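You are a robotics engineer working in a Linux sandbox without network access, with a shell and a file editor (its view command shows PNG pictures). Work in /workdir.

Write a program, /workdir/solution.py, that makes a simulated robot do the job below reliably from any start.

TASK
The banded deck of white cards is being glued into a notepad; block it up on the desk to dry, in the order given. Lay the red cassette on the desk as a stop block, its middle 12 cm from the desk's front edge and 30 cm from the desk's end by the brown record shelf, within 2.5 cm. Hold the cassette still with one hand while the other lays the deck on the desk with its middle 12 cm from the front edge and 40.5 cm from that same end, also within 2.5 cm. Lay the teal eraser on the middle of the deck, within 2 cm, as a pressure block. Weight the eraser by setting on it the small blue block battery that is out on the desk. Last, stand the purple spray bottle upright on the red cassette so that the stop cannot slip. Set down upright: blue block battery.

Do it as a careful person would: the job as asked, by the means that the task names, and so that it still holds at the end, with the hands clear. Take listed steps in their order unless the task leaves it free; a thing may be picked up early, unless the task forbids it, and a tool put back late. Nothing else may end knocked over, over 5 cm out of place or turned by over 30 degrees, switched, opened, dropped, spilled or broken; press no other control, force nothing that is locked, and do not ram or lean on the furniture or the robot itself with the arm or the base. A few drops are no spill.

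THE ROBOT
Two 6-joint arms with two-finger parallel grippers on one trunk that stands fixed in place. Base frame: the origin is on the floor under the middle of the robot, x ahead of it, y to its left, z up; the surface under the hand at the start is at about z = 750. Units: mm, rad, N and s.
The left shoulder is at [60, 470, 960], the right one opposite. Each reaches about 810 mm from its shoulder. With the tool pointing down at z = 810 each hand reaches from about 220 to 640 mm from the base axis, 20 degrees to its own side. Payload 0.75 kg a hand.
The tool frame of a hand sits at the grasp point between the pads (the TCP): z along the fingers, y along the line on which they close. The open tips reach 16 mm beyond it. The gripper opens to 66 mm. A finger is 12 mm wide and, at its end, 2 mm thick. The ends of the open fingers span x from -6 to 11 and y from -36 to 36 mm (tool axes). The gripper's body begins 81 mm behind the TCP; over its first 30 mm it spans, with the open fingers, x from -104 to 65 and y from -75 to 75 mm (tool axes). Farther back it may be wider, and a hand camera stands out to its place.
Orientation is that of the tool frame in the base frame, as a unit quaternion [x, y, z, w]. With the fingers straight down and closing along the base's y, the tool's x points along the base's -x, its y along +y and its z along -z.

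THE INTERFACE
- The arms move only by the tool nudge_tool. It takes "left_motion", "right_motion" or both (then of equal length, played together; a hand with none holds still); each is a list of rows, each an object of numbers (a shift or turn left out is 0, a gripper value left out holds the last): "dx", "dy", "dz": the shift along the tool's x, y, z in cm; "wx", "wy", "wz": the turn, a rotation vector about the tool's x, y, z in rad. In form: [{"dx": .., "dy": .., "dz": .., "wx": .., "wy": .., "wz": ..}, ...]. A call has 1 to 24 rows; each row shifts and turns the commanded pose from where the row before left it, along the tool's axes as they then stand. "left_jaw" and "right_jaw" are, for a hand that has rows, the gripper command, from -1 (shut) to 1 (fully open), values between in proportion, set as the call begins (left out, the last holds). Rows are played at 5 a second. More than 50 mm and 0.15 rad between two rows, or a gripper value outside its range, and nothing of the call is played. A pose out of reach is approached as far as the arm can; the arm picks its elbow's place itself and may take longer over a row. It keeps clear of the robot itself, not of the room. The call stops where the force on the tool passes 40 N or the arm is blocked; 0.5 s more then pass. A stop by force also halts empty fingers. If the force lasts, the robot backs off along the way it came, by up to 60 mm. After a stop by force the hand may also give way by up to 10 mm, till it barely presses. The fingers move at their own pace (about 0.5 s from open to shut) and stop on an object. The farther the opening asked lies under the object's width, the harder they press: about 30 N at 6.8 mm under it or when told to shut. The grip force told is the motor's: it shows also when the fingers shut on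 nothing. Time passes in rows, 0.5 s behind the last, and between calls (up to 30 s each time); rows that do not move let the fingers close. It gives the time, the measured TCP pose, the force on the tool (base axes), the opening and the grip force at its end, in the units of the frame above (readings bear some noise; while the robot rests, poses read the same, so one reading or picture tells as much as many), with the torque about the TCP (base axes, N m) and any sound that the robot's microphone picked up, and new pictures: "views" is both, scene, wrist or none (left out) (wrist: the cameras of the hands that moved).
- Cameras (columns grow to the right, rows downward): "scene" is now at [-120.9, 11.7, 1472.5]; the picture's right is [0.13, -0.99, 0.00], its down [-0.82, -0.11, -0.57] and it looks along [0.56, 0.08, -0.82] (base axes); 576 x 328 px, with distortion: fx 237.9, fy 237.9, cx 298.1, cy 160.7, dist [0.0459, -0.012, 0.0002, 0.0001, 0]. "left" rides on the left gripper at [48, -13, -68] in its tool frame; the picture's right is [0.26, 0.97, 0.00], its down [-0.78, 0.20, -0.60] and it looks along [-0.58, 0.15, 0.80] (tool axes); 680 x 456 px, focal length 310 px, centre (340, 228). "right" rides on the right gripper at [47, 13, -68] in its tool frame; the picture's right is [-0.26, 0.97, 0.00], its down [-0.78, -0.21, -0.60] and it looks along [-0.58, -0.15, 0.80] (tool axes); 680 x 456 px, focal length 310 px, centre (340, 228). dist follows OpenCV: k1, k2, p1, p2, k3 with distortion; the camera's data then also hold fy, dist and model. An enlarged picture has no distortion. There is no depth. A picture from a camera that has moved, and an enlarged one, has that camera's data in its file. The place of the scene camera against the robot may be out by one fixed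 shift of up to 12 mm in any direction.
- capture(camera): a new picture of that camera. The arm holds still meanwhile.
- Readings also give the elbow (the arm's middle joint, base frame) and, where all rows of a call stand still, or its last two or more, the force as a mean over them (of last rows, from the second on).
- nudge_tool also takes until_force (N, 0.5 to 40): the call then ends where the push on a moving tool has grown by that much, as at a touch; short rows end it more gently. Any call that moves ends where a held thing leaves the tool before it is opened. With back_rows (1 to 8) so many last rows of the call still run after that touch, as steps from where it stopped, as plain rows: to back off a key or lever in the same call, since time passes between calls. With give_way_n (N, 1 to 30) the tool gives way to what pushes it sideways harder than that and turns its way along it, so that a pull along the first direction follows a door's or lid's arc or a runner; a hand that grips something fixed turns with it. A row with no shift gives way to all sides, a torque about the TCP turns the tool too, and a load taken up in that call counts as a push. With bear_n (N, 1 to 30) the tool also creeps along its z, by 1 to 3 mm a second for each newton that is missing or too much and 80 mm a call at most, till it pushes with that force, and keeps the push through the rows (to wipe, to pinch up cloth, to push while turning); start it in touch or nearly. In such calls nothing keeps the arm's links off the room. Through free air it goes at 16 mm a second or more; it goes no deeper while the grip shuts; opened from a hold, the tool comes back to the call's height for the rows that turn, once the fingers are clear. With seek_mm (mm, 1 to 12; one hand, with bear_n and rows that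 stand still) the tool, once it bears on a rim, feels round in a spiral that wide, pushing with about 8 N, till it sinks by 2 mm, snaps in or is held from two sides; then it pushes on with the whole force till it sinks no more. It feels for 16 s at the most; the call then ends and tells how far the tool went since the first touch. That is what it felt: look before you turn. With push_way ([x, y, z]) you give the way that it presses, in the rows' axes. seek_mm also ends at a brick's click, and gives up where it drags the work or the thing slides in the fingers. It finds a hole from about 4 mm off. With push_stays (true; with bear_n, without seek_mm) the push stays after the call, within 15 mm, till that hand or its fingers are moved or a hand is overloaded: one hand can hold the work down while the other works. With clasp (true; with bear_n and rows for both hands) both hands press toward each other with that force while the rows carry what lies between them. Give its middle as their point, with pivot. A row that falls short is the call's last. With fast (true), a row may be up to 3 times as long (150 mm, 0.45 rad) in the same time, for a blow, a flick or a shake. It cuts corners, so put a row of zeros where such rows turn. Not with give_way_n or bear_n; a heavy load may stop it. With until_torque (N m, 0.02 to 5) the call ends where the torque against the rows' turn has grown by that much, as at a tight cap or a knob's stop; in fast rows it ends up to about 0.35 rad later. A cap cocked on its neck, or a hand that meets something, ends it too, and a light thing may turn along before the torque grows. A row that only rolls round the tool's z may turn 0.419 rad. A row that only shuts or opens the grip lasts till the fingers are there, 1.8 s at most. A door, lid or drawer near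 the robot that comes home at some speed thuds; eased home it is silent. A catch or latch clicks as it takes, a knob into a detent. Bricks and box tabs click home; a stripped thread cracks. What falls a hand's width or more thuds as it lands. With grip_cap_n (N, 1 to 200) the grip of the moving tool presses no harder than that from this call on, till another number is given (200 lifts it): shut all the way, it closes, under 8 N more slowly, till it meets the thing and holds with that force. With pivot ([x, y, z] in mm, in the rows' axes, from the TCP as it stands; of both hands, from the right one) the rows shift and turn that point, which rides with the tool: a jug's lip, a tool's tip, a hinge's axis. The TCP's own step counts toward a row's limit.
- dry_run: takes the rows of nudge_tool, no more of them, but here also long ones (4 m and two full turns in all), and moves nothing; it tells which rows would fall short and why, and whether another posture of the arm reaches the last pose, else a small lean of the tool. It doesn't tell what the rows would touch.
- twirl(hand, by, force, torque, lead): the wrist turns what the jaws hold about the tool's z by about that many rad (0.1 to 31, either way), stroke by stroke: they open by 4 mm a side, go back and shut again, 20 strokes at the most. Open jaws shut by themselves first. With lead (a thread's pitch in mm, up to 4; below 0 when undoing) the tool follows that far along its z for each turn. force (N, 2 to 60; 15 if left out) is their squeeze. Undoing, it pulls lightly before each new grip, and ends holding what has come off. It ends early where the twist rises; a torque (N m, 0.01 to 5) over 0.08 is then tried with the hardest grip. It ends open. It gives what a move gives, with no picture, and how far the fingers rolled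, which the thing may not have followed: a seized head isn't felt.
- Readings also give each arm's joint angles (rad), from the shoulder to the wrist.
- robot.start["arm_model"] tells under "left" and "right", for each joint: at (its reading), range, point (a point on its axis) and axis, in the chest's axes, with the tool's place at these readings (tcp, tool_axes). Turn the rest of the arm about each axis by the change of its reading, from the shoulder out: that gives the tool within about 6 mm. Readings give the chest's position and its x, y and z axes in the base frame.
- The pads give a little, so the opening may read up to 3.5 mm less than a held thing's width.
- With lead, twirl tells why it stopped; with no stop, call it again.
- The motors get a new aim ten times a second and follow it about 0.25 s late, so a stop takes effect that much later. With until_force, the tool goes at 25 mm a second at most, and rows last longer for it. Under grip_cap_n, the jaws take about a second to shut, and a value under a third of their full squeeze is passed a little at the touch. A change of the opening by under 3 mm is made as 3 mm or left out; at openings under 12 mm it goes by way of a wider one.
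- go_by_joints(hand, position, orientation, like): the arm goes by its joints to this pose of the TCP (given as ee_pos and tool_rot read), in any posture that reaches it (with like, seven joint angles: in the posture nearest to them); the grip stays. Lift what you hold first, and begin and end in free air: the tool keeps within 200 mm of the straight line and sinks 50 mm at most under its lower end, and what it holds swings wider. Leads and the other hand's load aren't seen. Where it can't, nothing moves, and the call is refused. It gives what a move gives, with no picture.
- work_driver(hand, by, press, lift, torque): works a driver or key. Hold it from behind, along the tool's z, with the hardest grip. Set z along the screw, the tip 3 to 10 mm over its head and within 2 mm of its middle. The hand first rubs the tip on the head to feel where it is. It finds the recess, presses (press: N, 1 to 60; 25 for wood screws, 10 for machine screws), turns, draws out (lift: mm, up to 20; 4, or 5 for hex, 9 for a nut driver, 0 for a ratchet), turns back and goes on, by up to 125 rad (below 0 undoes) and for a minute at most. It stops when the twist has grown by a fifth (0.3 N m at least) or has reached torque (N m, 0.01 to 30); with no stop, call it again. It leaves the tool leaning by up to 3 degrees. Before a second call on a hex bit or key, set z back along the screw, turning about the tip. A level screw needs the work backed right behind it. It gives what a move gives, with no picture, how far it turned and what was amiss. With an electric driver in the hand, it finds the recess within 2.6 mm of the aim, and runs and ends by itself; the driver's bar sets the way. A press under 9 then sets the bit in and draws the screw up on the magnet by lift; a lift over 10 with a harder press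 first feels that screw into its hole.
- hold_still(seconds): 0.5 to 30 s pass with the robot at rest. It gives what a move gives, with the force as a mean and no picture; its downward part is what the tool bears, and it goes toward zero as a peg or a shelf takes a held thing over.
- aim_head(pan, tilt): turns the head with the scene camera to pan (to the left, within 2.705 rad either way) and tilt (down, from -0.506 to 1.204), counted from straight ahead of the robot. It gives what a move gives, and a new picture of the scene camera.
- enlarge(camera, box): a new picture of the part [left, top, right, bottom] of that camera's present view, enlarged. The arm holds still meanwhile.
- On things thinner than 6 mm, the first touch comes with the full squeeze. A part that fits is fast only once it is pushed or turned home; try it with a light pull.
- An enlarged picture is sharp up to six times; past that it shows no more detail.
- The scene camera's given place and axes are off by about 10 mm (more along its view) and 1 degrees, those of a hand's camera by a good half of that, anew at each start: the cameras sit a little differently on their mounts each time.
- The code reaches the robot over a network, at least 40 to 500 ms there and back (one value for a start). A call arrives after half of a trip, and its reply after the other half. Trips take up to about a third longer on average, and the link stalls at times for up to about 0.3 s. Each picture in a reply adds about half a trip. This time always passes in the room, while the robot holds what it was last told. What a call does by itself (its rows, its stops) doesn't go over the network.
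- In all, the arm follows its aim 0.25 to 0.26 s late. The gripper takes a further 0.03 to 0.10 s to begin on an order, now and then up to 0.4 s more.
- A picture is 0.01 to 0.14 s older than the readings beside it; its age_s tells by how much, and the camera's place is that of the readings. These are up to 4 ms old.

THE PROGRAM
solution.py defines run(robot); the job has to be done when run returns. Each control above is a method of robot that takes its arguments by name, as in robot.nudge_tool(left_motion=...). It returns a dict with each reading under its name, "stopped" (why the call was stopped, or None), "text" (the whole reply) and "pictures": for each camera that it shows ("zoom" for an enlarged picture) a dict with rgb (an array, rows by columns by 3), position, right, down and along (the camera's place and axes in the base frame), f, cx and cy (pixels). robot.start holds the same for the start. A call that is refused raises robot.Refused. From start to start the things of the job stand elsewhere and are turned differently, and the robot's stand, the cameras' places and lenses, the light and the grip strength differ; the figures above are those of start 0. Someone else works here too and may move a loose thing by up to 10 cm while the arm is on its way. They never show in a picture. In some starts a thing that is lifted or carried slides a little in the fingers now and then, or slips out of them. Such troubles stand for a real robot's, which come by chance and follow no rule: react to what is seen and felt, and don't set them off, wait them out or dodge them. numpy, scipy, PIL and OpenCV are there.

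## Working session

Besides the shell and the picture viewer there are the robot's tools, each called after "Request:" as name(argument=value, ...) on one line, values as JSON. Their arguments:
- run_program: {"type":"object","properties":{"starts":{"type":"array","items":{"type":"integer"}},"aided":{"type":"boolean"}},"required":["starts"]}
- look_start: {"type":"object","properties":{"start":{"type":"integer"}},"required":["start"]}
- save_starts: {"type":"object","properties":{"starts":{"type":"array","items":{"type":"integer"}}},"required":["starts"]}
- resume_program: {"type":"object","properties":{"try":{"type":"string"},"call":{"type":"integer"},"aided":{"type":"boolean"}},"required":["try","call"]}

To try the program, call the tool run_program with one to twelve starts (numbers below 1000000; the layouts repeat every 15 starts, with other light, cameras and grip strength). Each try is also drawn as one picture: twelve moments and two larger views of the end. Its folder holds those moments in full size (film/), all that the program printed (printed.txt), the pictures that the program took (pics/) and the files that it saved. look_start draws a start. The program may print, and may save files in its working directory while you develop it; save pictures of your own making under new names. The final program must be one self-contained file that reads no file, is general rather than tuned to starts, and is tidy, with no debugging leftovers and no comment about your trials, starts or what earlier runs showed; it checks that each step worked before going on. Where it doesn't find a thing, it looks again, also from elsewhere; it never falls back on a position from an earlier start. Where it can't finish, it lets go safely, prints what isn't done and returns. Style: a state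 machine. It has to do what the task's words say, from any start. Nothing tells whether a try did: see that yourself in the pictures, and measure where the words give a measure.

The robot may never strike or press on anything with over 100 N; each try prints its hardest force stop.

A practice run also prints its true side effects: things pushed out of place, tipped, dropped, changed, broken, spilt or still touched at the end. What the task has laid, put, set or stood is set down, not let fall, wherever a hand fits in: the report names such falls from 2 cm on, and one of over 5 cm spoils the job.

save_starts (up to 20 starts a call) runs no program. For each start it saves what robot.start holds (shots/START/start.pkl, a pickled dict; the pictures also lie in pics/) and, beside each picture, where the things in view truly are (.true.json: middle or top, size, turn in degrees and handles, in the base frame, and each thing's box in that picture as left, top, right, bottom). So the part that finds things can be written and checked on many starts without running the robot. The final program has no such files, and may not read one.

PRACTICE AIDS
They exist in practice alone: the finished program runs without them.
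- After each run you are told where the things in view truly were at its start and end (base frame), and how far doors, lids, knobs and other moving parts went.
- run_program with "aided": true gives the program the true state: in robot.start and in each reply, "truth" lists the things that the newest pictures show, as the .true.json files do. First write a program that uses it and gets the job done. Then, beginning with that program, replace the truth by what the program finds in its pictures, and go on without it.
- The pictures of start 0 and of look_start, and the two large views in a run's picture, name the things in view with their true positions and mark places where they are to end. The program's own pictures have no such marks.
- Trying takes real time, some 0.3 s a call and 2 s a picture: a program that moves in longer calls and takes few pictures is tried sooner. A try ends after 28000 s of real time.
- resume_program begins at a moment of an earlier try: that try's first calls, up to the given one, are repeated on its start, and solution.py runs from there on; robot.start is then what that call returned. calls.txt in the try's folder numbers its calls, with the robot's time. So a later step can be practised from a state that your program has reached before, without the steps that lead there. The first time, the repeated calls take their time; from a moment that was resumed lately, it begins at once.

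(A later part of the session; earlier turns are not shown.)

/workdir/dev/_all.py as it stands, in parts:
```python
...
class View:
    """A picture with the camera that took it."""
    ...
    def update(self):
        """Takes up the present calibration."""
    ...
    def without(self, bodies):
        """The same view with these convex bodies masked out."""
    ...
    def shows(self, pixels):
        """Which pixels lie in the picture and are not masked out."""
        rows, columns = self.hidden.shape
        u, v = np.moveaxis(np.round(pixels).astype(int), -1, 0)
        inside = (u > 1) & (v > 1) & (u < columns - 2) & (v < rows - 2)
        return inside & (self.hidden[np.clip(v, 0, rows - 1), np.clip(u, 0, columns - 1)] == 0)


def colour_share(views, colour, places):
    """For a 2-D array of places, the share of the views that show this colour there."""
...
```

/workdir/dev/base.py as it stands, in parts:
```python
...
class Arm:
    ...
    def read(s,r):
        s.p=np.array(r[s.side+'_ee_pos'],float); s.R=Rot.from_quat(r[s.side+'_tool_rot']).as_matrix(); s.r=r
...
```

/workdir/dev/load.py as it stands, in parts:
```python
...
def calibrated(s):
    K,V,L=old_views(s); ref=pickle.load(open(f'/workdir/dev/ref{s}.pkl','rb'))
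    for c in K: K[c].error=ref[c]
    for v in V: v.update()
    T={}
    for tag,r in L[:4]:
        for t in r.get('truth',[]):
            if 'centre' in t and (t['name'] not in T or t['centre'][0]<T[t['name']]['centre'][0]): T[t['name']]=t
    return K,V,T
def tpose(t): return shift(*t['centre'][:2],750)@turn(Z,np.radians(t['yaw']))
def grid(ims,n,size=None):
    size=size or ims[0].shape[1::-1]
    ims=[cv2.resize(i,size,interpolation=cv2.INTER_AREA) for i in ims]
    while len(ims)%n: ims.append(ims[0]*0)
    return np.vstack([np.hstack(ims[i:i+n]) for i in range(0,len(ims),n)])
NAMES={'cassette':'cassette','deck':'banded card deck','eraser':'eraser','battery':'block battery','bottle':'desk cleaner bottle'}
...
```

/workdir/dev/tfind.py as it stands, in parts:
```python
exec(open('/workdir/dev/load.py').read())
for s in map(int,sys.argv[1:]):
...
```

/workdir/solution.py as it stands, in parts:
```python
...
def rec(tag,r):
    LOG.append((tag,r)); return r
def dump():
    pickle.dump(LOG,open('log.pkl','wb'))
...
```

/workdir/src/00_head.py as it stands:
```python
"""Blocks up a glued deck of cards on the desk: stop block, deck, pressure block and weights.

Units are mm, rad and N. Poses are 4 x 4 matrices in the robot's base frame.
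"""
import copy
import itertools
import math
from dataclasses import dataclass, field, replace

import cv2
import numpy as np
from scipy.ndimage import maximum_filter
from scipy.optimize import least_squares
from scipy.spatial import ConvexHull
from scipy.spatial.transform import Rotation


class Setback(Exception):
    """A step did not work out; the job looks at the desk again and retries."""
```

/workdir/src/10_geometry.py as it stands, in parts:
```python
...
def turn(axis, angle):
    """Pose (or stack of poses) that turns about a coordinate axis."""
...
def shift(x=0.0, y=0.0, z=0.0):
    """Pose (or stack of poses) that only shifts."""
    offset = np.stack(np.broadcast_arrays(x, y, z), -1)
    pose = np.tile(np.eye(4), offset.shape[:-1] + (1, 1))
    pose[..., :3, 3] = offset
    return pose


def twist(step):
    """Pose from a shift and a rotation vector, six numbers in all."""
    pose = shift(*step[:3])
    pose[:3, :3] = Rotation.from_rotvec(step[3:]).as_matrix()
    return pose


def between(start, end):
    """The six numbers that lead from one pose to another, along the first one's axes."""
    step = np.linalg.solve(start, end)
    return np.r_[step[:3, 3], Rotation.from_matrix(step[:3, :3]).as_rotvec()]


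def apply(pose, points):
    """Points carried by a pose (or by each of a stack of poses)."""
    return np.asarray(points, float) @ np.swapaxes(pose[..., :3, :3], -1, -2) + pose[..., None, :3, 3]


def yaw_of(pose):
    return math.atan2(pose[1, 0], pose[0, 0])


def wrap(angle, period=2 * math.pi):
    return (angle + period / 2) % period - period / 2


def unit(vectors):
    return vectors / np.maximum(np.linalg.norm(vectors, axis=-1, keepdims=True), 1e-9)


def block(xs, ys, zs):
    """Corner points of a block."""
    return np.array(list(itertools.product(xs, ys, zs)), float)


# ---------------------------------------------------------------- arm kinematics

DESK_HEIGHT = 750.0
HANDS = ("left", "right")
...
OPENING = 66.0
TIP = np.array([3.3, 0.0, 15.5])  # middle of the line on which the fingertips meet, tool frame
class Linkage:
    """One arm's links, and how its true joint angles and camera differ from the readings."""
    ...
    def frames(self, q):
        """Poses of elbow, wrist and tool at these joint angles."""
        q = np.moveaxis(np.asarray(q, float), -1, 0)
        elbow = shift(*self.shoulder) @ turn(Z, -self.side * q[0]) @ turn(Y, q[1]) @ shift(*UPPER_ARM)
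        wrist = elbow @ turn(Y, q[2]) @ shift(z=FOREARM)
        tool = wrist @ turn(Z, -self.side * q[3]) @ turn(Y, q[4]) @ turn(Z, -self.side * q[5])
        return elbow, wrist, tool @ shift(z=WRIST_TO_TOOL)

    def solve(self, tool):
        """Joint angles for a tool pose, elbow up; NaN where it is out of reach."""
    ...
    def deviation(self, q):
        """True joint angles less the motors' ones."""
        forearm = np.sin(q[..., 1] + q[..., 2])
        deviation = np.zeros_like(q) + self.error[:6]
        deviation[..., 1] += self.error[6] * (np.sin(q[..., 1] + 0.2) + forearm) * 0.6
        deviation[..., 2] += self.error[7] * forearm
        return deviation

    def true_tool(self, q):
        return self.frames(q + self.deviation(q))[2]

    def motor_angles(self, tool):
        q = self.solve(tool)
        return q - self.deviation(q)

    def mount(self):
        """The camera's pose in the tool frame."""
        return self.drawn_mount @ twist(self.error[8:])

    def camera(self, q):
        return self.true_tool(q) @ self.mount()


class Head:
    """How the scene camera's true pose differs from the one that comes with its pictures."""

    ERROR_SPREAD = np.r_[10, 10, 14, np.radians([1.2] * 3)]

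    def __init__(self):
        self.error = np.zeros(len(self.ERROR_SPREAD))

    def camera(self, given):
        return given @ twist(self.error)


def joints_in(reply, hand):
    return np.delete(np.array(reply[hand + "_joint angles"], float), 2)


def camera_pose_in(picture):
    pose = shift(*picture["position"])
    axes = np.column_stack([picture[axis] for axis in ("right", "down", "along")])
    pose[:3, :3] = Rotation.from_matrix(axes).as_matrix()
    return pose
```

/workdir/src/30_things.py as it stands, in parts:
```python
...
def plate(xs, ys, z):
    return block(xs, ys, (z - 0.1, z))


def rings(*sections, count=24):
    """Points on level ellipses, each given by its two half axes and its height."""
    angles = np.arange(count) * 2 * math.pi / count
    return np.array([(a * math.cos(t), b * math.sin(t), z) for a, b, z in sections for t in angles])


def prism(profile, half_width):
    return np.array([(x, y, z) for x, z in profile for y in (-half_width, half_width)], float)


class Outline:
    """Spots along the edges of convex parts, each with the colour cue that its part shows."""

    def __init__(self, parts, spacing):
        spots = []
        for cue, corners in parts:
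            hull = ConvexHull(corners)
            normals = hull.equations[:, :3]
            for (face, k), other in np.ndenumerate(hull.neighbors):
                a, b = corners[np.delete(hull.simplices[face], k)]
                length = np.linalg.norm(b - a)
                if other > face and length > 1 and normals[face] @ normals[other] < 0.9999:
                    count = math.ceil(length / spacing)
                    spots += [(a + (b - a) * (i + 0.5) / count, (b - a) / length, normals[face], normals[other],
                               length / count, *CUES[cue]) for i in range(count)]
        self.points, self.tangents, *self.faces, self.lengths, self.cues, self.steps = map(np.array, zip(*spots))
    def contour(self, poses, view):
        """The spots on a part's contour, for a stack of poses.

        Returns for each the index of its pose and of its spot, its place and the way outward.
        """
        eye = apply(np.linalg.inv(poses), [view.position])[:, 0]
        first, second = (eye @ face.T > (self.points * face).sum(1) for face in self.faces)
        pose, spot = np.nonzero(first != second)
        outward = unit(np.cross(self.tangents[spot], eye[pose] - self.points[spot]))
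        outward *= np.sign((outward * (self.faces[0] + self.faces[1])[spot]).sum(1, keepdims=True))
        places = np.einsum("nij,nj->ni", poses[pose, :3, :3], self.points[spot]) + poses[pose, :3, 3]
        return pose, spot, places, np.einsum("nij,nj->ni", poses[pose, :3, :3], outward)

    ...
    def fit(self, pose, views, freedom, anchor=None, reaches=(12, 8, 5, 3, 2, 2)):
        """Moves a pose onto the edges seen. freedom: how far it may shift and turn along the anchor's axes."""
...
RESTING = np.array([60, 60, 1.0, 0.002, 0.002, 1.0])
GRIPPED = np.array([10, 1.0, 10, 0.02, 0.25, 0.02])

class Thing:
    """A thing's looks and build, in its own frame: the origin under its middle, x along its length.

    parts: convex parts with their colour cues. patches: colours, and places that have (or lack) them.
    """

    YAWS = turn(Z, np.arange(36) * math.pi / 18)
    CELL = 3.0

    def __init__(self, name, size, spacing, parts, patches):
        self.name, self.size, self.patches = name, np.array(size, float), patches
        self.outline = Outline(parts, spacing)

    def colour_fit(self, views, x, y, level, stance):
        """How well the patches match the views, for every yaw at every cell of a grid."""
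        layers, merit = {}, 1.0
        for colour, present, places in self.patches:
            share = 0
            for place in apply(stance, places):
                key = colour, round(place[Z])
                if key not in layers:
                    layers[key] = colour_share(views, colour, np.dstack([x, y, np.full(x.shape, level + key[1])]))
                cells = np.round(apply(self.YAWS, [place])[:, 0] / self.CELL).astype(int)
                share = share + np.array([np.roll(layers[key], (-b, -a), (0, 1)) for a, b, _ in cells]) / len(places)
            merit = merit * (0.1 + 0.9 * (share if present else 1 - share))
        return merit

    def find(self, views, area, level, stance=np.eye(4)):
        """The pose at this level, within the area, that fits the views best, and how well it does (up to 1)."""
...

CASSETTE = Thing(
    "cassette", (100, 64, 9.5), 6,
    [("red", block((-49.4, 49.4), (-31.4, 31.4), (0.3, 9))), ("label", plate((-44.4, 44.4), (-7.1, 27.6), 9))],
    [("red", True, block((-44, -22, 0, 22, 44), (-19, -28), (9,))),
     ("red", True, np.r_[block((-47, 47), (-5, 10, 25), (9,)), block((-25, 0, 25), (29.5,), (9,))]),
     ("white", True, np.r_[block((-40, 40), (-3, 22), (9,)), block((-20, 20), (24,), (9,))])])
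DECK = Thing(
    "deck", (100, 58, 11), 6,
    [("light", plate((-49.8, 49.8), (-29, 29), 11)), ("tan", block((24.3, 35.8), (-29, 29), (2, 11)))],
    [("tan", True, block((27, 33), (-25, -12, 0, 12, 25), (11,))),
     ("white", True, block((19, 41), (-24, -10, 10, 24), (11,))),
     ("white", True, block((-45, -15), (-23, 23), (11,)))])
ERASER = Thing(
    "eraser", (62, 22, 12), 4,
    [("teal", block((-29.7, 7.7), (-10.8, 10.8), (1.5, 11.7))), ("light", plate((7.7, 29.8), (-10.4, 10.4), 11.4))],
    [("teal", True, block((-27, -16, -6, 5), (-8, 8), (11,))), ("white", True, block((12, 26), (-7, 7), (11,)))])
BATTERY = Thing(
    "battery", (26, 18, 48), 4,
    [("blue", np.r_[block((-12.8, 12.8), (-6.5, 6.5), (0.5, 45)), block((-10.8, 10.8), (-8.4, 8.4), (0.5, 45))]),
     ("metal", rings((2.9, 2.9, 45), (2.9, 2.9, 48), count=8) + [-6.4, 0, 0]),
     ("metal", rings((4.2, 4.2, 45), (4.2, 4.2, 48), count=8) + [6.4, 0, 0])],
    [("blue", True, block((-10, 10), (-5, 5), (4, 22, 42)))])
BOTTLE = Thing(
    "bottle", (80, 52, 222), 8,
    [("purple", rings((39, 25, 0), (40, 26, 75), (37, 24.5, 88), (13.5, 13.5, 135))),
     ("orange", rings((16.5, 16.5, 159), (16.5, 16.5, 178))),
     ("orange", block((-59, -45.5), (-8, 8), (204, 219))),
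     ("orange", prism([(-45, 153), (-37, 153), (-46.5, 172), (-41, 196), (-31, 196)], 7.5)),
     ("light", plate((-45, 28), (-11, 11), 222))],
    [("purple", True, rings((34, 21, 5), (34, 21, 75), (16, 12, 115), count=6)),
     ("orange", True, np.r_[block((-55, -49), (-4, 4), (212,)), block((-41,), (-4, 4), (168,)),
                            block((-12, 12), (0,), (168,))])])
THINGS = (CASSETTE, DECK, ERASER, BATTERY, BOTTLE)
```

View /workdir/view/w.png

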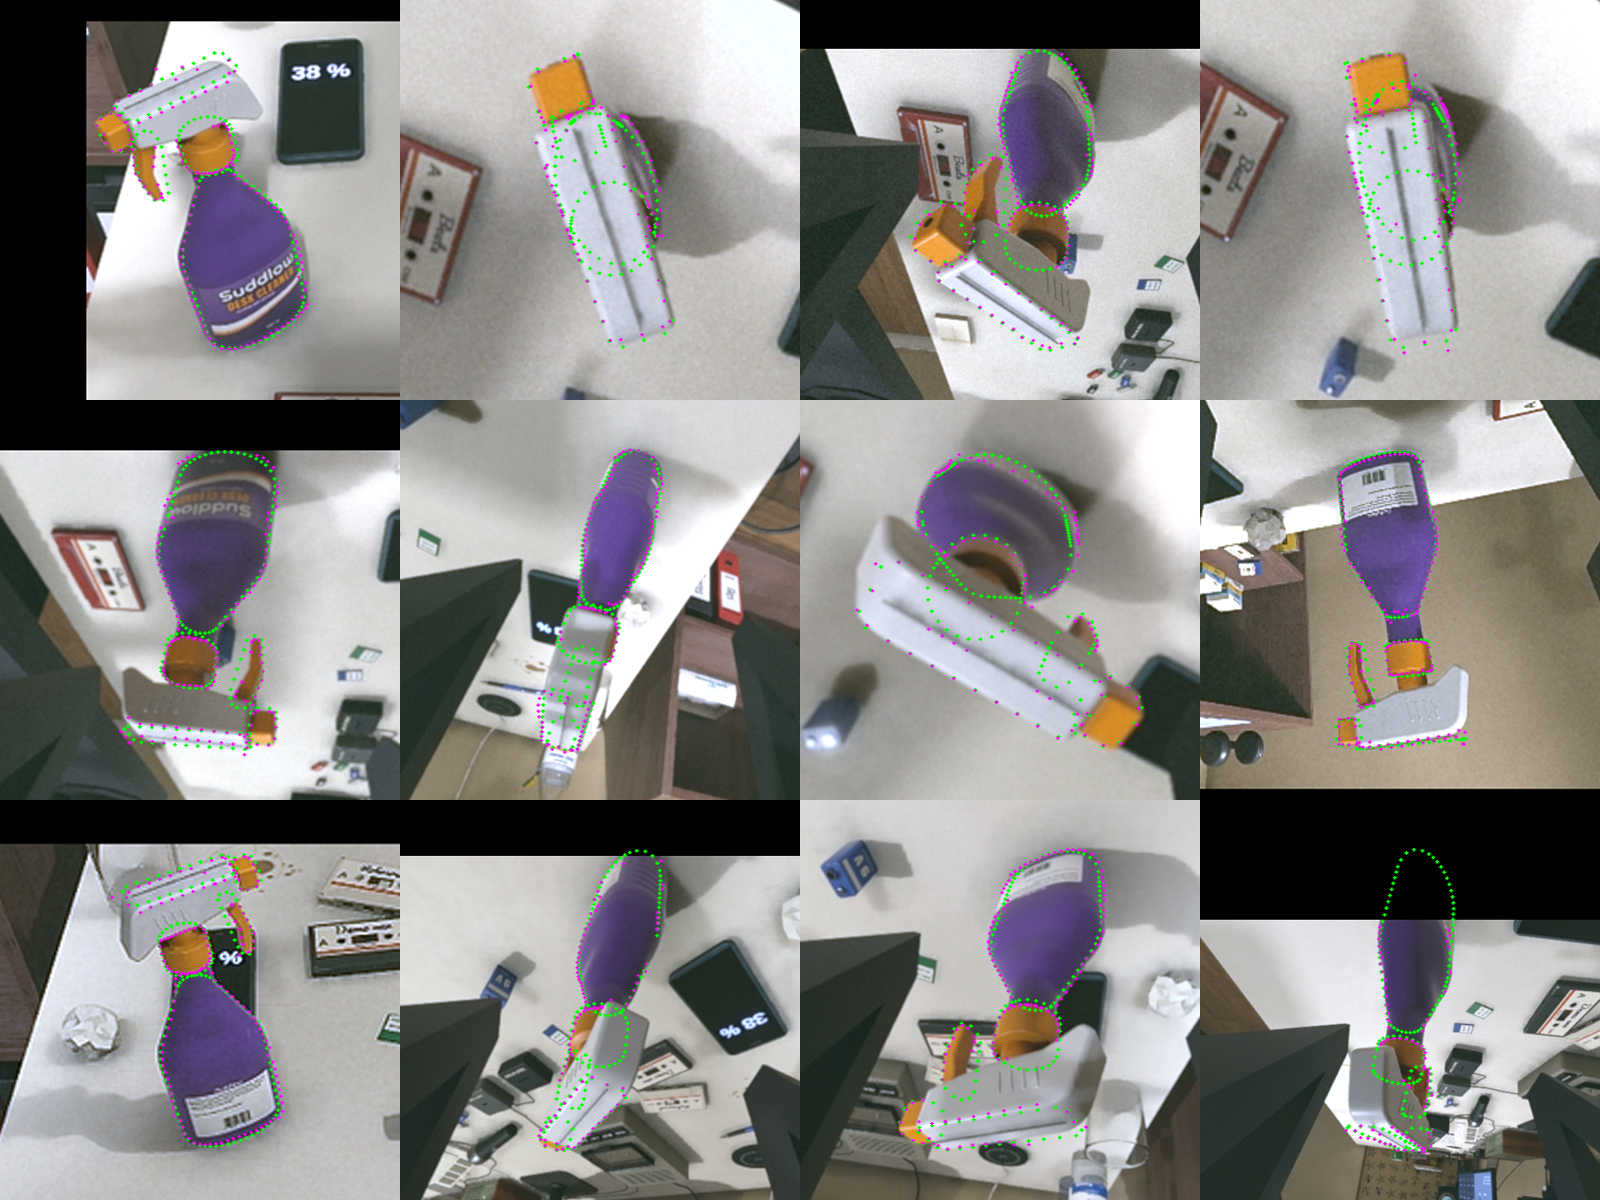

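```bash
cd /workdir && python3 - <<'E'
p='/workdir/src/30_things.py'; s=open(p).read()
s=s.replace('''    """Spots along the edges of convex parts, each with the colour cue that its part shows."""

    def __init__(self, parts, spacing):
        spots = []''','''    """Spots along the edges of convex parts, each with the colour cue that its part shows.

    cover: lowest and highest corner of a block that hides what lies behind it.
    """

    def __init__(self, spacing, parts, cover=None):
        self.cover, spots = cover, []''')
s=s.replace('''        outward = unit(np.cross(self.tangents[spot], eye[pose] - self.points[spot]))
''','''        sight = eye[pose] - self.points[spot]
        if self.cover is not None:
            crossings = np.sort((np.array(self.cover)[:, None] - self.points[spot]) / (sight + 1e-9), 0)
            free = np.maximum(crossings[0].max(1), 0) > crossings[1].min(1)
            pose, spot, sight = pose[free], spot[free], sight[free]
        outward = unit(np.cross(self.tangents[spot], sight))
''')
s=s.replace('''    parts: convex parts with their colour cues. patches: colours, and places that have (or lack) them.
''','''    patches: colours, and the places that have them.
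''')
s=s.replace('''    def __init__(self, name, size, spacing, parts, patches):
        self.name, self.size, self.patches = name, np.array(size, float), patches
        self.outline = Outline(parts, spacing)
''','''    def __init__(self, name, size, outline, patches):
        self.name, self.size, self.outline, self.patches = name, np.array(size, float), outline, patches
''')
s=s.replace("for colour, present, places in self.patches","for colour, places in self.patches").replace("(0.1 + 0.9 * (share if present else 1 - share))","(0.1 + 0.9 * share)")
s=s[:s.index("CASSETTE = Thing(")]+'''CASSETTE = Thing(
    "cassette", (100, 64, 9.5),
    Outline(6, [("red", block((-49.4, 49.4), (-31.4, 31.4), (0.3, 9))),
                ("label", plate((-44.4, 44.4), (-7.1, 27.6), 9))]),
    [("red", block((-44, -22, 0, 22, 44), (-19, -28), (9,))),
     ("red", np.r_[block((-47, 47), (-5, 10, 25), (9,)), block((-25, 0, 25), (29.5,), (9,))]),
     ("white", np.r_[block((-40, 40), (-3, 22), (9,)), block((-20, 20), (24,), (9,))])])
DECK = Thing(
    "deck", (100, 58, 11),
    Outline(6, [("light", plate((-49.8, 49.8), (-29, 29), 11)), ("tan", block((24.3, 35.8), (-29, 29), (2, 11)))]),
    [("tan", block((27, 33), (-25, -12, 0, 12, 25), (11,))),
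     ("white", block((19, 41), (-24, -10, 10, 24), (11,))),
     ("white", block((-45, -15), (-23, 23), (11,)))])
ERASER = Thing(
    "eraser", (62, 22, 12),
    Outline(4, [("teal", block((-29.7, 7.7), (-10.8, 10.8), (1.5, 11.7))),
                ("light", plate((7.7, 29.8), (-10.4, 10.4), 11.4))]),
    [("teal", block((-27, -16, -6, 5), (-8, 8), (11,))), ("white", block((12, 26), (-7, 7), (11,)))])
BATTERY = Thing(
    "battery", (26, 18, 48),
    Outline(4, [("blue", np.r_[block((-12.8, 12.8), (-6.5, 6.5), (0.5, 45)),
                               block((-10.8, 10.8), (-8.4, 8.4), (0.5, 45))]),
                ("metal", rings((2.9, 2.9, 45), (2.9, 2.9, 48), count=8) + [-6.4, 0, 0]),
                ("metal", rings((4.2, 4.2, 45), (4.2, 4.2, 48), count=8) + [6.4, 0, 0])]),
    [("blue", block((-10, 10), (-5, 5), (4, 22, 42)))])
BOTTLE = Thing(
    "bottle", (80, 52, 222),
    Outline(7, [("purple", rings((39, 25, 0), (40, 26, 75), (37, 24.5, 88), (13.5, 13.5, 135))),
                ("orange", rings((16.5, 16.5, 159), (16.5, 16.5, 178))),
                ("orange", block((-58.5, -45.5), (-7.8, 7.8), (204, 219))),
                ("orange", prism([(-44, 153), (-39, 153), (-46.5, 172), (-40, 172)], 7.5)),
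                ("orange", prism([(-46.5, 172), (-40, 172), (-41, 196), (-34, 196)], 7.5)),
                ("light", plate((-44.5, 26), (-11, 11), 222))],
            cover=((-44, -12, 194), (36, 12, 220))),
    [("purple", rings((34, 21, 5), (34, 21, 75), (16, 12, 115), count=6)),
     ("orange", np.r_[block((-55, -49), (-4, 4), (212,)), block((-42,), (-4, 4), (168,)),
                      block((-12, 12), (0,), (168,))])])
THINGS = (CASSETTE, DECK, ERASER, BATTERY, BOTTLE)
'''
open(p,'w').write(s)
p='/workdir/src/10_geometry.py'; s=open(p).read()
s=s.replace("ERROR_SPREAD = np.r_[10, 10, 14, np.radians([1.2] * 3)]","ERROR_SPREAD = np.r_[12, 12, 12, np.radians([1.2] * 3)]")
s=s.replace("        return given @ twist(self.error)\n","        return shift(*given[:3, 3]) @ twist(self.error) @ shift(*-given[:3, 3]) @ given\n")
open(p,'w').write(s)
p='/workdir/dev/load.py'; s=open(p).read()
s=s.replace("    for v in V: v.update()\n","    R=V[2].reading[:3,:3]; e=ref['zoom']; K['zoom'].error=np.r_[R@e[:3],R@e[3:]]\n    for v in V: v.update()\n")
open(p,'w').write(s)
E
cat > /tmp/a.py <<'E'
exec(open('/workdir/dev/load.py').read())
import json
ims=[]
for s in (3,13,1,4):
    K,V,T=calibrated(s)
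    th=json.load(open(glob.glob(f'/workdir/shots/{s}/**/*scene*.true.json',recursive=True)[0]))['things']
    d=[t for t in th if t['name']=='desk front'][0]; print(s,d['top'][0]-150,d['top'][1]+1050)
    y,x=np.meshgrid(np.arange(520,-420,-2.),np.arange(760,100,-2.))
    vs=[v.without([block((-100,178),(-700,700),(700,835))]) if v.c=='zoom' else v for v in V[:3]+V[3::3]]
    m=colour_share(vs,'white',np.dstack([x,y,x*0+750]))
    ims.append(np.dstack([m*255]*3).astype(np.uint8))
cv2.imwrite('view/w.png',grid(ims,2))
C={}
for s in range(15):
    th=json.load(open(glob.glob(f'/workdir/shots/{s}/**/*scene*.true.json',recursive=True)[0]))['things']
    d=[t for t in th if t['name']=='desk front'][0]; f,e=d['top'][0]-150,d['top'][1]+1050
    for g in glob.glob(f'/workdir/shots/{s}/**/*.true.json',recursive=True):
      for t in json.load(open(g))['things']:
        if 'centre' in t and t['name'] not in NAMES.values() and 'trigger' not in t['name']: C.setdefault((t['name'],round((t['centre'][0]-f)/25)*25,round((t['centre'][1]-e)/50)*50),t.get('foot_top_z',t.get('top_z')))
        elif 'centre' not in t and t['name']!='desk front': C.setdefault((t['name'],0,0),(t,f,e))
for k,v in sorted(C.items(),key=lambda kv:kv[0][1]): print(k,v)
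E
rm -f view/w.png; python3 /tmp/a.py
```

```text
3 245.0 350.0
13 195.0 350.0
1 295.0 400.0
4 245.0 400.0Traceback (most recent call last):
  File "/tmp/a.py", line 16, in <module>
    d=[t for t in th if t['name']=='desk front'][0]; f,e=d['top'][0]-150,d['top'][1]+1050
      ~~~~~~~~~~~~~~~~~~~~~~~~~~~~~~~~~~~~~~~~~~^^^
IndexError: list index out of range
```

View /workdir/view/w.png

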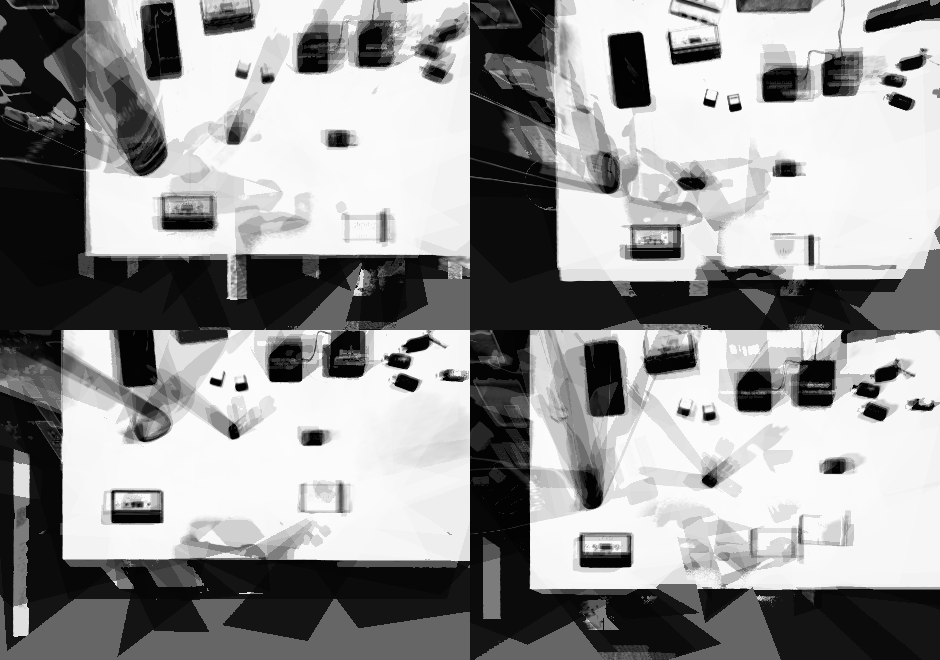

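```bash
cd /workdir && cat > /tmp/a.py <<'E'
import json,glob
NAMES=['cassette','banded card deck','eraser','block battery','desk cleaner bottle']
C={}
for s in range(15):
    th=[t for g in glob.glob(f'/workdir/shots/{s}/**/*.true.json',recursive=True) for t in json.load(open(g))['things']]
    d=[t for t in th if t['name']=='desk front']
    if not d: print('no desk',s); continue
    f,e=d[0]['top'][0]-150,d[0]['top'][1]+1050
    print(s,f,e,end='; ')
    for t in th:
        if 'centre' in t and t['name'] not in NAMES and 'trigger' not in t['name']: C.setdefault(t['name'],[]).append((t['centre'][0]-f,t['centre'][1]-e,t.get('foot_top_z',[0,t.get('top_z')])[1]))
        elif 'centre' not in t and t['name']!='desk front': print(t)
print()
for k,v in sorted(C.items(),key=lambda kv:min(kv[1])): print(k,min(v),max(v))
E
python3 /tmp/a.py; ls runs/004_start3/ runs/004_start3/film | head -30
```

```text
0 195.0 350.0; 1 295.0 400.0; 2 295.0 300.0; 3 245.0 350.0; 4 245.0 400.0; 5 245.0 400.0; no desk 6
7 295.0 400.0; 8 245.0 300.0; 9 245.0 300.0; 10 295.0 350.0; no desk 11
no desk 12
13 195.0 350.0; 14 195.0 350.0; 
crumpled paper ball (356.0, -59.0, 789.0) (356.0, -59.0, 789.0)
usb stick (360.0, -684.0, 759.0) (433.0, -705.0, 759.0)
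memory card (361.0, -359.0, 752.0) (371.0, -312.0, 752.0)
microphone receiver (374.0, -780.0, 759.0) (374.0, -780.0, 759.0)
card reader (390.0, -450.0, 776.0) (390.0, -450.0, 776.0)
usb dock (405.0, -570.0, 778.0) (405.0, -570.0, 778.0)
mobile phone (425.0, -150.0, 758.0) (425.0, -150.0, 758.0)
reader cord (438.0, -517.0, 758.0) (438.0, -517.0, 758.0)
runs/004_start3/:
calls.txt
film
film.png
log.pkl
pics
printed.txt
solution.py

runs/004_start3/film:
00_0s.png
01_17s.png
02_27s.png
03_48s.png
04_62s.png
05_82s.png
06_97s.png
07_117s.png
08_134s.png
09_162s.png
10_182s.png
11_213s.png
```

View /workdir/runs/004_start3/film/03_48s.png

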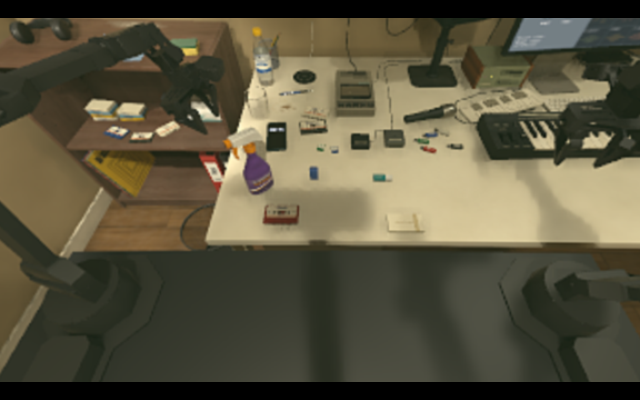

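```bash
cd /workdir && python3 - <<'E'
import pickle
s=pickle.load(open('shots/3/start.pkl','rb'))
print(s['arm_model']['left']['range']); print({k:v for k,v in s['pictures']['scene'].items() if k!='rgb'})
L=pickle.load(open('runs/004_start3/log.pkl','rb'))
for tag,r in L[:6]:
    print(tag,[k for k in r if k not in('truth',)][:30] if tag in('zoom','head') else '')
    if tag=='zoom': print(r['text'][:600],{k:v for k,v in r['pictures']['zoom'].items() if k!='rgb'})
    if tag=='head': print({k:v for k,v in r['pictures']['scene'].items() if k!='rgb'})
E
grep -n "enlarge\|aim_head" runs/004_start3/solution.py; cat runs/005_start13/dbg.txt | tail -22 | cut -c1-400
```

```text
[[-3.05433, 3.05433], [-1.81514, 1.22173], [0.0, 0.0], [0.03491, 3.10669], [-3.05433, 3.05433], [-1.8326, 2.19911], [-3.05433, 3.05433]]
{'position': array([-115.2,    4.2, 1478.3]), 'right': array([ 0.0447, -0.999 ,  0.    ]), 'down': array([-0.7862, -0.0352, -0.617 ]), 'along': array([ 0.6164,  0.0276, -0.7869]), 'f': 261.3, 'cx': 298.1, 'cy': 160.7, 'fy': 261.3, 'dist': array([ 0.0459, -0.012 ,  0.0002,  0.0001,  0.    ]), 'model': 'radial', 'age_s': 0.105}
start 
 
 
 
 
 
100:    r=rec('head',robot.aim_head(pan=0,tilt=0.93))
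102:    rec('zoom',robot.enlarge(camera='scene',box=[200,90,400,204]))
left_gripper_force: 0.0
left_joint angles: [0.71, 0.141, 0.0, 1.541, 0.002, 1.473, 0.709]
left_elbow: [136.9, 404.1, 1248.9]
right_ee_pos: [402.6, -326.1, 789.2]
right_tool_rot: [0.009, 1.0, 0.008, 0.009]
right_ft_force: [-0.9, -0.5, 5.2]
right_mean force: [-0.87, 0.2, 1.51]
right_still pressing with: 6
right_torque: [-0.11, 0.33, -0.04]
right_finger_gap: 66.0
right_gripper_force: 0.0
right_joint angles: [0.394, 0.391, 0.0, 2.03, 0.012, 0.698, 0.401]
right_elbow: [216.9, -405.0, 1215.0]
right joints allow a turn about the tool's z of: [2.618, -3.316]
chest position: [0.0, 0.2, 960.0]
chest axes: [[1.0, 0.0, 0.0], [0.0, 1.0, 0.0], [0.0, 0.0, 1.0]]
head pan, tilt: [0.368, 0.801]
st
[403.4, -325.7, 774.4] [-0.2, -0.5, 4.8]
[396.4, -328.4, 790.0] [1.2, 1.9, -8.9]
[399.9, -327.2, 786.4] [-0.4, -1.3, -4.3] stopped in row 5 (right hand): the force on the tool changed by as much as was asked; the commanded pose now lies on the row's line, as far along as the tool got
[395.5, -328.7, 810.9] [-1.4, 0.4, -10.8]
```

```bash
cd /workdir && grep -n "cmd" runs/005_start13/dbg.txt | tail -16 | cut -c1-330; grep -n -A14 "^t:\|mean force" runs/005_start13/dbg.txt | head -5; tail -8 runs/005_start13/calls.txt | cut -c1-200; python3 - <<'E'
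import pickle
L=pickle.load(open('/workdir/runs/004_start3/log.pkl','rb'))
for tag,r in L:
    if tag=='zoom': print(r['text'][:400],{k:v for k,v in r['pictures']['zoom'].items() if k!='rgb'})
    if tag=='head': print({k:v for k,v in r['pictures']['scene'].items() if k!='rgb'})
E
```

```text
42:65.0 cmd [16. 16. 16. 16. 16. 16.] lag [  2.  10.   9. -12.   3.  16.] [1.7, -1.0, 3.2]
43:65.9 cmd [16. 16. 16. 16. 16. 16.] lag [  2.  10.   9. -12.   3.  16.] [0.6, -1.6, 3.9]
44: right t 67.3 cmd [ 400. -330.  790.] err [-2.8  3.1  3.3] [0.46 0.34 0.11] F [-10.0, -3.3, 4.9] gap 66.0 None
45:down right t 68.3 cmd [ 400. -330.  786.] err [-2.   3.4  3.7] [0.46 0.23 0.11] F [-8.8, -3.4, 4.7] gap 66.0 None
46:down right t 69.4 cmd [ 400. -330.  782.] err [-0.7  3.9  4.9] [ 0.57 -0.    0.11] F [-5.8, -1.9, 4.6] gap 66.0 None
47:down right t 70.4 cmd [ 400. -330.  778.] err [0.  4.  5.5] [ 0.69 -0.23  0.11] F [-1.6, 0.2, 5.5] gap 66.0 None
48:down right t 71.4 cmd [ 400. -330.  774.] err [0.  3.8 5.4] [ 0.69 -0.11  0.  ] F [-3.0, -0.2, 5.4] gap 66.0 None
49:down right t 72.5 cmd [ 400. -330.  770.] err [0.5 4.1 5.3] [ 0.69 -0.23  0.  ] F [-3.4, -0.4, 5.4] gap 66.0 None
50:down right t 73.5 cmd [ 400. -330.  766.] err [0.3 3.7 5.1] [ 0.57 -0.11  0.  ] F [-3.3, -0.3, 5.7] gap 66.0 None
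51:down right t 74.5 cmd [ 400. -330.  762.] err [1.2 4.  5.7] [ 0.69 -0.34  0.  ] F [1.1, 0.4, 5.7] gap 66.0 None
52:down right t 75.5 cmd [ 400. -330.  758.] err [0.9 3.8 8.5] [ 0.69 -0.34  0.  ] F [-3.0, -1.1, 13.3] gap 66.0 None
53:down right t 76.6 cmd [ 400. -330.  754.] err [ 1.2  3.7 12.3] [ 0.69 -0.34 -0.23] F [-10.8, -3.8, 23.6] gap 66.0 None
54:down right t 77.6 cmd [ 400. -330.  750.] err [ 1.5  3.8 16.5] [ 0.69 -0.46 -0.57] F [-9.5, -3.3, 33.8] gap 66.0 None
55:down right t 78.7 cmd [ 400. -330.  746.] err [ 1.5  3.8 20.6] [ 0.69 -0.46 -1.15] F [-3.6, -0.7, 3.6] gap 66.0 stopped in row 2 (right hand): the force on the tool passed its limit at 42 N (the readings are from after the stop); the commanded pose is now the measured one
56:down right t 79.7 cmd [ 400. -330.  742.] err [ 1.5  3.9 24.7] [ 0.69 -0.46 -1.26] F [-2.9, -1.0, 10.6] gap 66.0 None
57: right t 81.4 cmd [ 400. -330.  790.] err [-4.5  1.3 10.7] [ 0.23  0.8  -1.03] F [-0.9, 0.3, -9.3] gap 66.0 None
58:t: 84.0
59-left_ee_pos: [360.7, 211.1, 1015.8]
60-left_tool_rot: [0.001, 1.0, 0.004, -0.005]
61-left_ft_force: [0.4, 0.3, 0.6]
62:left_mean force: [-0.06, 0.12, -0.02]
55 78.7 s nudge_tool
56 79.7 s nudge_tool
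57 81.4 s nudge_tool
58 84.0 s nudge_tool
59 87.7 s hold_still
60 89.1 s nudge_tool
61 90.6 s nudge_tool
62 92.1 s nudge_tool
{'position': array([-117.1,   -0. , 1475.9]), 'right': array([-2.e-04, -1.e+00,  0.e+00]), 'down': array([-8.028e-01,  2.000e-04, -5.963e-01]), 'along': array([ 5.963e-01, -1.000e-04, -8.028e-01]), 'f': 261.3, 'cx': 298.1, 'cy': 160.7, 'fy': 261.3, 'dist': array([ 0.0459, -0.012 ,  0.0002,  0.0001,  0.    ]), 'model': 'radial', 'age_s': 0.101}
2.87 times; it has an f, cx and cy of its own {'position': array([-117.1,   -0. , 1475.9]), 'right': array([-3.e-04, -1.e+00,  0.e+00]), 'down': array([-8.028e-01,  2.000e-04, -5.963e-01]), 'along': array([ 5.963e-01, -2.000e-04, -8.028e-01]), 'f': 750.1, 'cx': 282.5, 'cy': 202.2, 'age_s': 0.107}
```

```bash
cd /workdir && python3 - <<'E'
p='/workdir/src/10_geometry.py'; s=open(p).read()
s=s.replace("ERROR_SPREAD = np.r_[12, 12, 12, np.radians([1.2] * 3)]","ERROR_SPREAD = np.r_[10, 10, 14, np.radians([1.2] * 3)]")
s=s.replace("        return shift(*given[:3, 3]) @ twist(self.error) @ shift(*-given[:3, 3]) @ given\n","        return given @ twist(self.error)\n")
s=s.replace('''        return q - self.deviation(q)
''','''        return q - self.deviation(q - self.deviation(q))
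''')
s=s.replace('''def apply(pose, points):''','''def sweep(start, end, spin=0.0, count=20):
    """Poses along the straight line between two poses; spin is a part of the turn, taken about the vertical."""
    share = np.linspace(0, 1, count)
    rest = between(start, turn(Z, -spin) @ end)[3:]
    poses = turn(Z, spin * share) @ start
    poses[:, :3, :3] = poses[:, :3, :3] @ Rotation.from_rotvec(share[:, None] * rest).as_matrix()
    poses[:, :3, 3] = np.linspace(start[:3, 3], end[:3, 3], count)
    return poses


def apply(pose, points):''')
s=s.replace('''def wrap(angle''','''def upright(pose):
    """The level pose with the same origin and heading."""
    return shift(*pose[:3, 3]) @ turn(Z, yaw_of(pose))


def wrap(angle''')
s=s.replace('''# ---------------------------------------------------------------- arm kinematics
''','''@dataclass
class Solid:
    """A block with rounded edges, to keep clear of."""
    pose: np.ndarray
    half: np.ndarray
    radius: float = 0.0

    @classmethod
    def spanning(cls, xs, ys, zs, frame=np.eye(4)):
        bounds = np.array([xs, ys, zs], float)
        return cls(frame @ shift(*bounds.mean(1)), np.ptp(bounds, axis=1) / 2)

    def corners(self):
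        return apply(self.pose, block(*zip(-self.half - 0.8 * self.radius, self.half + 0.8 * self.radius)))

    def distance(self, points):
        outside = np.abs((points - self.pose[:3, 3]) @ self.pose[:3, :3]) - self.half
        beyond = np.maximum(outside, 0)
        return np.sqrt(np.einsum("...i,...i", beyond, beyond)) + np.minimum(outside.max(-1), 0) - self.radius


def clearance(centres, radii, solids, enough=80.0):
    """Least distance from a set of balls (or from each of a stack of sets) to the solids."""
    least = np.full(centres.shape[:-2], enough)
    low, high = centres.reshape(-1, 3).min(0), centres.reshape(-1, 3).max(0)
    for solid in solids:
        corners, reach = solid.corners(), enough + np.max(radii)
        if (corners.max(0) + reach > low).all() and (corners.min(0) - reach < high).all():
            least = np.minimum(least, (solid.distance(centres) - radii).min(-1))
    return least


# ---------------------------------------------------------------- arm kinematics
''')
open(p,'w').write(s)
p='/workdir/dev/load.py'; s=open(p).read()
s=s.replace("    R=V[2].reading[:3,:3]; e=ref['zoom']; K['zoom'].error=np.r_[R@e[:3],R@e[3:]]\n","")
open(p,'w').write(s)

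p='/workdir/src/30_things.py'; s=open(p).read()
old=s[s.index("class Thing:"):s.index("    def colour_fit")]
s=s.replace(old,'''@dataclass(eq=False)
class Thing:
    """A thing's looks and build, in its own frame: the origin under its middle, x along its length."""
    name: str
    size: tuple
    outline: Outline
    patches: list  # colours, and the places that have them
    grip_height: float  # where the pads take it
    bite: float  # how far the fingertips reach beyond that
    grip_widths: tuple  # what the fingers close on: across it, and along it if that fits too
    blocks: tuple = ()  # its bulk, if that is not just its size
    stances: tuple = ()  # other ways in which it may come to lie

    YAWS = turn(Z, np.arange(36) * math.pi / 18)
    CELL = 3.0

    def solids(self, pose):
        length, width, height = self.size
        whole = [((-length / 2, length / 2), (-width / 2, width / 2), (0, height))]
        return [Solid.spanning(*bounds, pose) for bounds in self.blocks or whole]

    def bulk(self):
        """Points all through the thing, 20 mm apart at most."""
        return np.concatenate([
            apply(solid.pose, block(*(np.linspace(-h, h, math.ceil(h / 10) + 1) for h in solid.half)))
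            for solid in self.solids(np.eye(4))])

''')
s=s.replace('''block((-20, 20), (24,), (9,))])])''','''block((-20, 20), (24,), (9,))])],
    grip_height=5.5, bite=3, grip_widths=(64,))''')
s=s.replace('''block((-45, -15), (-23, 23), (11,)))])''','''block((-45, -15), (-23, 23), (11,)))],
    grip_height=5.8, bite=3, grip_widths=(58,))''')
s=s.replace('''block((12, 26), (-7, 7), (11,)))])''','''block((12, 26), (-7, 7), (11,)))],
    grip_height=6.2, bite=3, grip_widths=(22,))''')
s=s.replace('''(-5, 5), (4, 22, 42)))])''','''(-5, 5), (4, 22, 42)))],
    grip_height=28, bite=6, grip_widths=(17.5, 26),
    stances=(shift(0, 24, 8.5) @ turn(X, math.pi / 2), shift(-24, 0, 13) @ turn(Y, math.pi / 2)))''')
s=s.replace('''block((-12, 12), (0,), (168,))])])''','''block((-12, 12), (0,), (168,))])],
    grip_height=204, bite=12, grip_widths=(24,),
    blocks=(((-40, 40), (-26, 26), (0, 110)), ((-26, 26), (-19, 19), (110, 180)), ((-59, 42), (-13, 13), (150, 223))))''')
open(p,'w').write(s)
p='/workdir/src/00_head.py'; s=open(p).read()
s=s.replace("from dataclasses import dataclass, field, replace","from dataclasses import dataclass\nfrom enum import Enum, auto")
open(p,'w').write(s)
E
cat > src/40_arm.py <<'E'
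# ---------------------------------------------------------------- moving an arm

JOINT_RANGE = np.array([[-2.95, -1.7, 0.62, -2.9, 0.22, -2.9], [2.95, 1.12, 3.0, 2.9, 2.1, 2.9]])
JOINT_PLAY = np.array([3, 15, 6, 0, 3, 0]) * 1e-3  # by how much friction makes a joint trail its command
FINGER_BALLS = [(4, -3, 9), (7, -20, 14), (10, -40, 22), (12, -62, 26)]  # outward from the pad, z, radius
BODY_BALLS = [(0, y, -93, 20) for y in (-60, -30, 0, 30, 60)] + [
    (52, -13, -76, 19), (52, 13, -76, 19), (-5, 0, -120, 34), (-50, 0, -122, 22), (-82, 0, -122, 30),
    (0, 0, -165, 33), (0, 0, -200, 38)]
FOREARM_BALLS = [(0, 0, -z, 40) for z in (55, 110, 170, 235, 300)]
PARKING = {"left": (200, 420, 1100), "right": (250, -450, 1080)}


def pointing(yaw, lean, roll=0.0):
    """Orientation of a tool that points down, leaning about its closing line and then across it."""
    return turn(Z, yaw) @ turn(X, roll) @ turn(Y, math.pi - np.asarray(lean))


def crowding(room, margin):
    """A cost that grows as the room falls below the margin."""
    return np.maximum(1 - room / margin, 0) ** 2


@dataclass
class Load:
    """A thing in a hand, and its pose in the tool frame."""
    thing: Thing
    within: np.ndarray


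class Arm:
    """One arm with its gripper and camera. Its poses are true ones, after calibration."""

    def __init__(self, robot, hand):
        self.robot, self.hand = robot, hand
        self.linkage = Linkage(hand, robot.start)
        self.lag = np.zeros(6)
        self.load = None
        self.read(robot.start)

    def read(self, reply):
        self.q, self.gap = joints_in(reply, self.hand), reply[self.hand + "_finger_gap"]

    @property
    def pose(self):
        return self.linkage.true_tool(self.q)

    # -- reach and room

    def angles(self, poses):
        """Motor angles for poses, and how far they stay inside the joints' range (below 0: out of reach)."""
        q = self.linkage.motor_angles(poses)
        spare = np.minimum(q - JOINT_RANGE[0], JOINT_RANGE[1] - q).min(-1)
        return np.nan_to_num(q), np.nan_to_num(spare, nan=-1.0)

    def balls(self, q, gap=None):
        """Centres and radii of balls that fill hand and forearm; without a gap, the fingers are left out."""
        _, wrist, tool = self.linkage.frames(q + self.linkage.deviation(q))
        fingers = [] if gap is None else [(0, side * (gap / 2 + out), z, radius)
                                          for side in (1, -1) for out, z, radius in FINGER_BALLS]
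        hand, forearm = np.array(fingers + BODY_BALLS, float), np.array(FOREARM_BALLS, float)
        centres = np.concatenate([apply(tool, hand[:, :3]), apply(wrist, forearm[:, :3])], -2)
        return centres, np.r_[hand[:, 3], forearm[:, 3]]

    def solids(self):
        return [Solid(shift(*centre), np.zeros(3), radius) for centre, radius in zip(*self.balls(self.q, self.gap))]

    def route(self, start, goal, solids, load=None, margin=30.0):
        """A path of motor angles between two poses that keeps clear of the solids, or None.

        A load stays level and low; solids[0] is the desk top, which it may come close to.
        """
        ends, spare = self.angles(np.array([start, goal]))
        if spare[1] < 0:
            return None
        if load is None:
            lines = self.linkage.true_tool(np.linspace(*ends, 50))[None]
        else:
            spin = yaw_of(goal @ np.linalg.inv(start))
            lines = np.array([sweep(start, goal, s, 50) for s in (spin, spin - math.copysign(2 * math.pi, spin))])
        random, share = np.random.default_rng(1), np.linspace(0, 1, 50)
        bulges = [np.zeros((50, 3))]
        for size in np.geomspace(20, 300, 120):
            knots = [0, random.uniform(0.1, 0.45), random.uniform(0.55, 0.9), 1]
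            offsets = size * (random.normal(0, 0.5, 3) + random.normal(0, 0.2, (2, 3)))
            offsets[:, Z] = np.abs(offsets[:, Z]) * (1.5 if load is None else random.choice([0, 0, 0.1, 0.5]))
            bulges.append(np.column_stack([np.interp(share, knots, [0, *way, 0]) for way in offsets.T]))
        for tried in (bulges[:1], bulges):
            poses = (shift(*np.moveaxis(tried, -1, 0))[:, None] @ lines).reshape(-1, 50, 4, 4)
            paths, leeway = self.angles(poses)
            possible = (leeway.min(1) > min(spare[0], 0) - 0.04) & (np.abs(np.diff(paths, axis=1)).max((1, 2)) < 0.4)
            if not possible.any():
                continue
            poses, paths = poses[possible], paths[possible]
            gap = self.gap if load is None else OPENING / 2
            room = clearance(*self.balls(paths, gap), solids) / margin
            steps = np.linalg.norm(np.diff(poses[..., :3, 3], axis=1), axis=-1) + np.abs(np.diff(paths, axis=1)).max(2) * 40
            cost = steps.sum(1)
            if load is not None:
                carried = apply(poses @ load.within, load.thing.bulk())
                flat = [solid for solid in solids[1:] if solid.corners()[:, Z].max() < carried[0, 0, :, Z].min()]
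                tall = [solid for solid in solids[1:] if not any(solid is other for other in flat)]
                room = np.minimum(room, clearance(carried, 0.0, tall) / (0.8 * margin))
                cost += 8 * (carried[..., Z].min(-1).mean(1) - carried[..., Z].min())
            tightest = np.minimum(room[:, 0], room[:, -1])
            if tried is not bulges and (room.min(1) < np.minimum(tightest, 1) - 0.1).all():
                continue
            cost += 25 * (crowding(room[:, 1:], 1.0) * steps).sum(1)
            cost[room.min(1) < np.minimum(tightest - 0.1, 0.3)] = np.inf
            if cost.min() < np.inf:
                return paths[cost.argmin()]
        return None

    # -- motion

    def nudge(self, rows, **options):
        reply = self.robot.nudge_tool(**{self.hand + "_motion": rows}, **options)
        self.read(reply)
        if reply["stopped"]:
            self.lag[:] = 0
            raise Setback(reply["stopped"])
        return reply

    def follow(self, path, pace, rest=1):
        """Follows a path of motor angles, easing in and out; pace is the mean travel per row."""
        tools = self.linkage.frames(path)[2]
        steps = np.maximum(np.linalg.norm(np.diff(tools[:, :3, 3], axis=0), axis=1),
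                           250 * np.linalg.norm(np.diff(tools[:, :3, :3], axis=0), axis=(1, 2)) / math.sqrt(2))
        travel = np.r_[0, np.cumsum(steps + 1e-6)]
        marks = travel[-1] * (1 - np.cos(np.linspace(0, math.pi, 2 + math.ceil(travel[-1] / pace)))) / 2
        wanted = np.column_stack([np.interp(marks, travel, joint) for joint in path.T])
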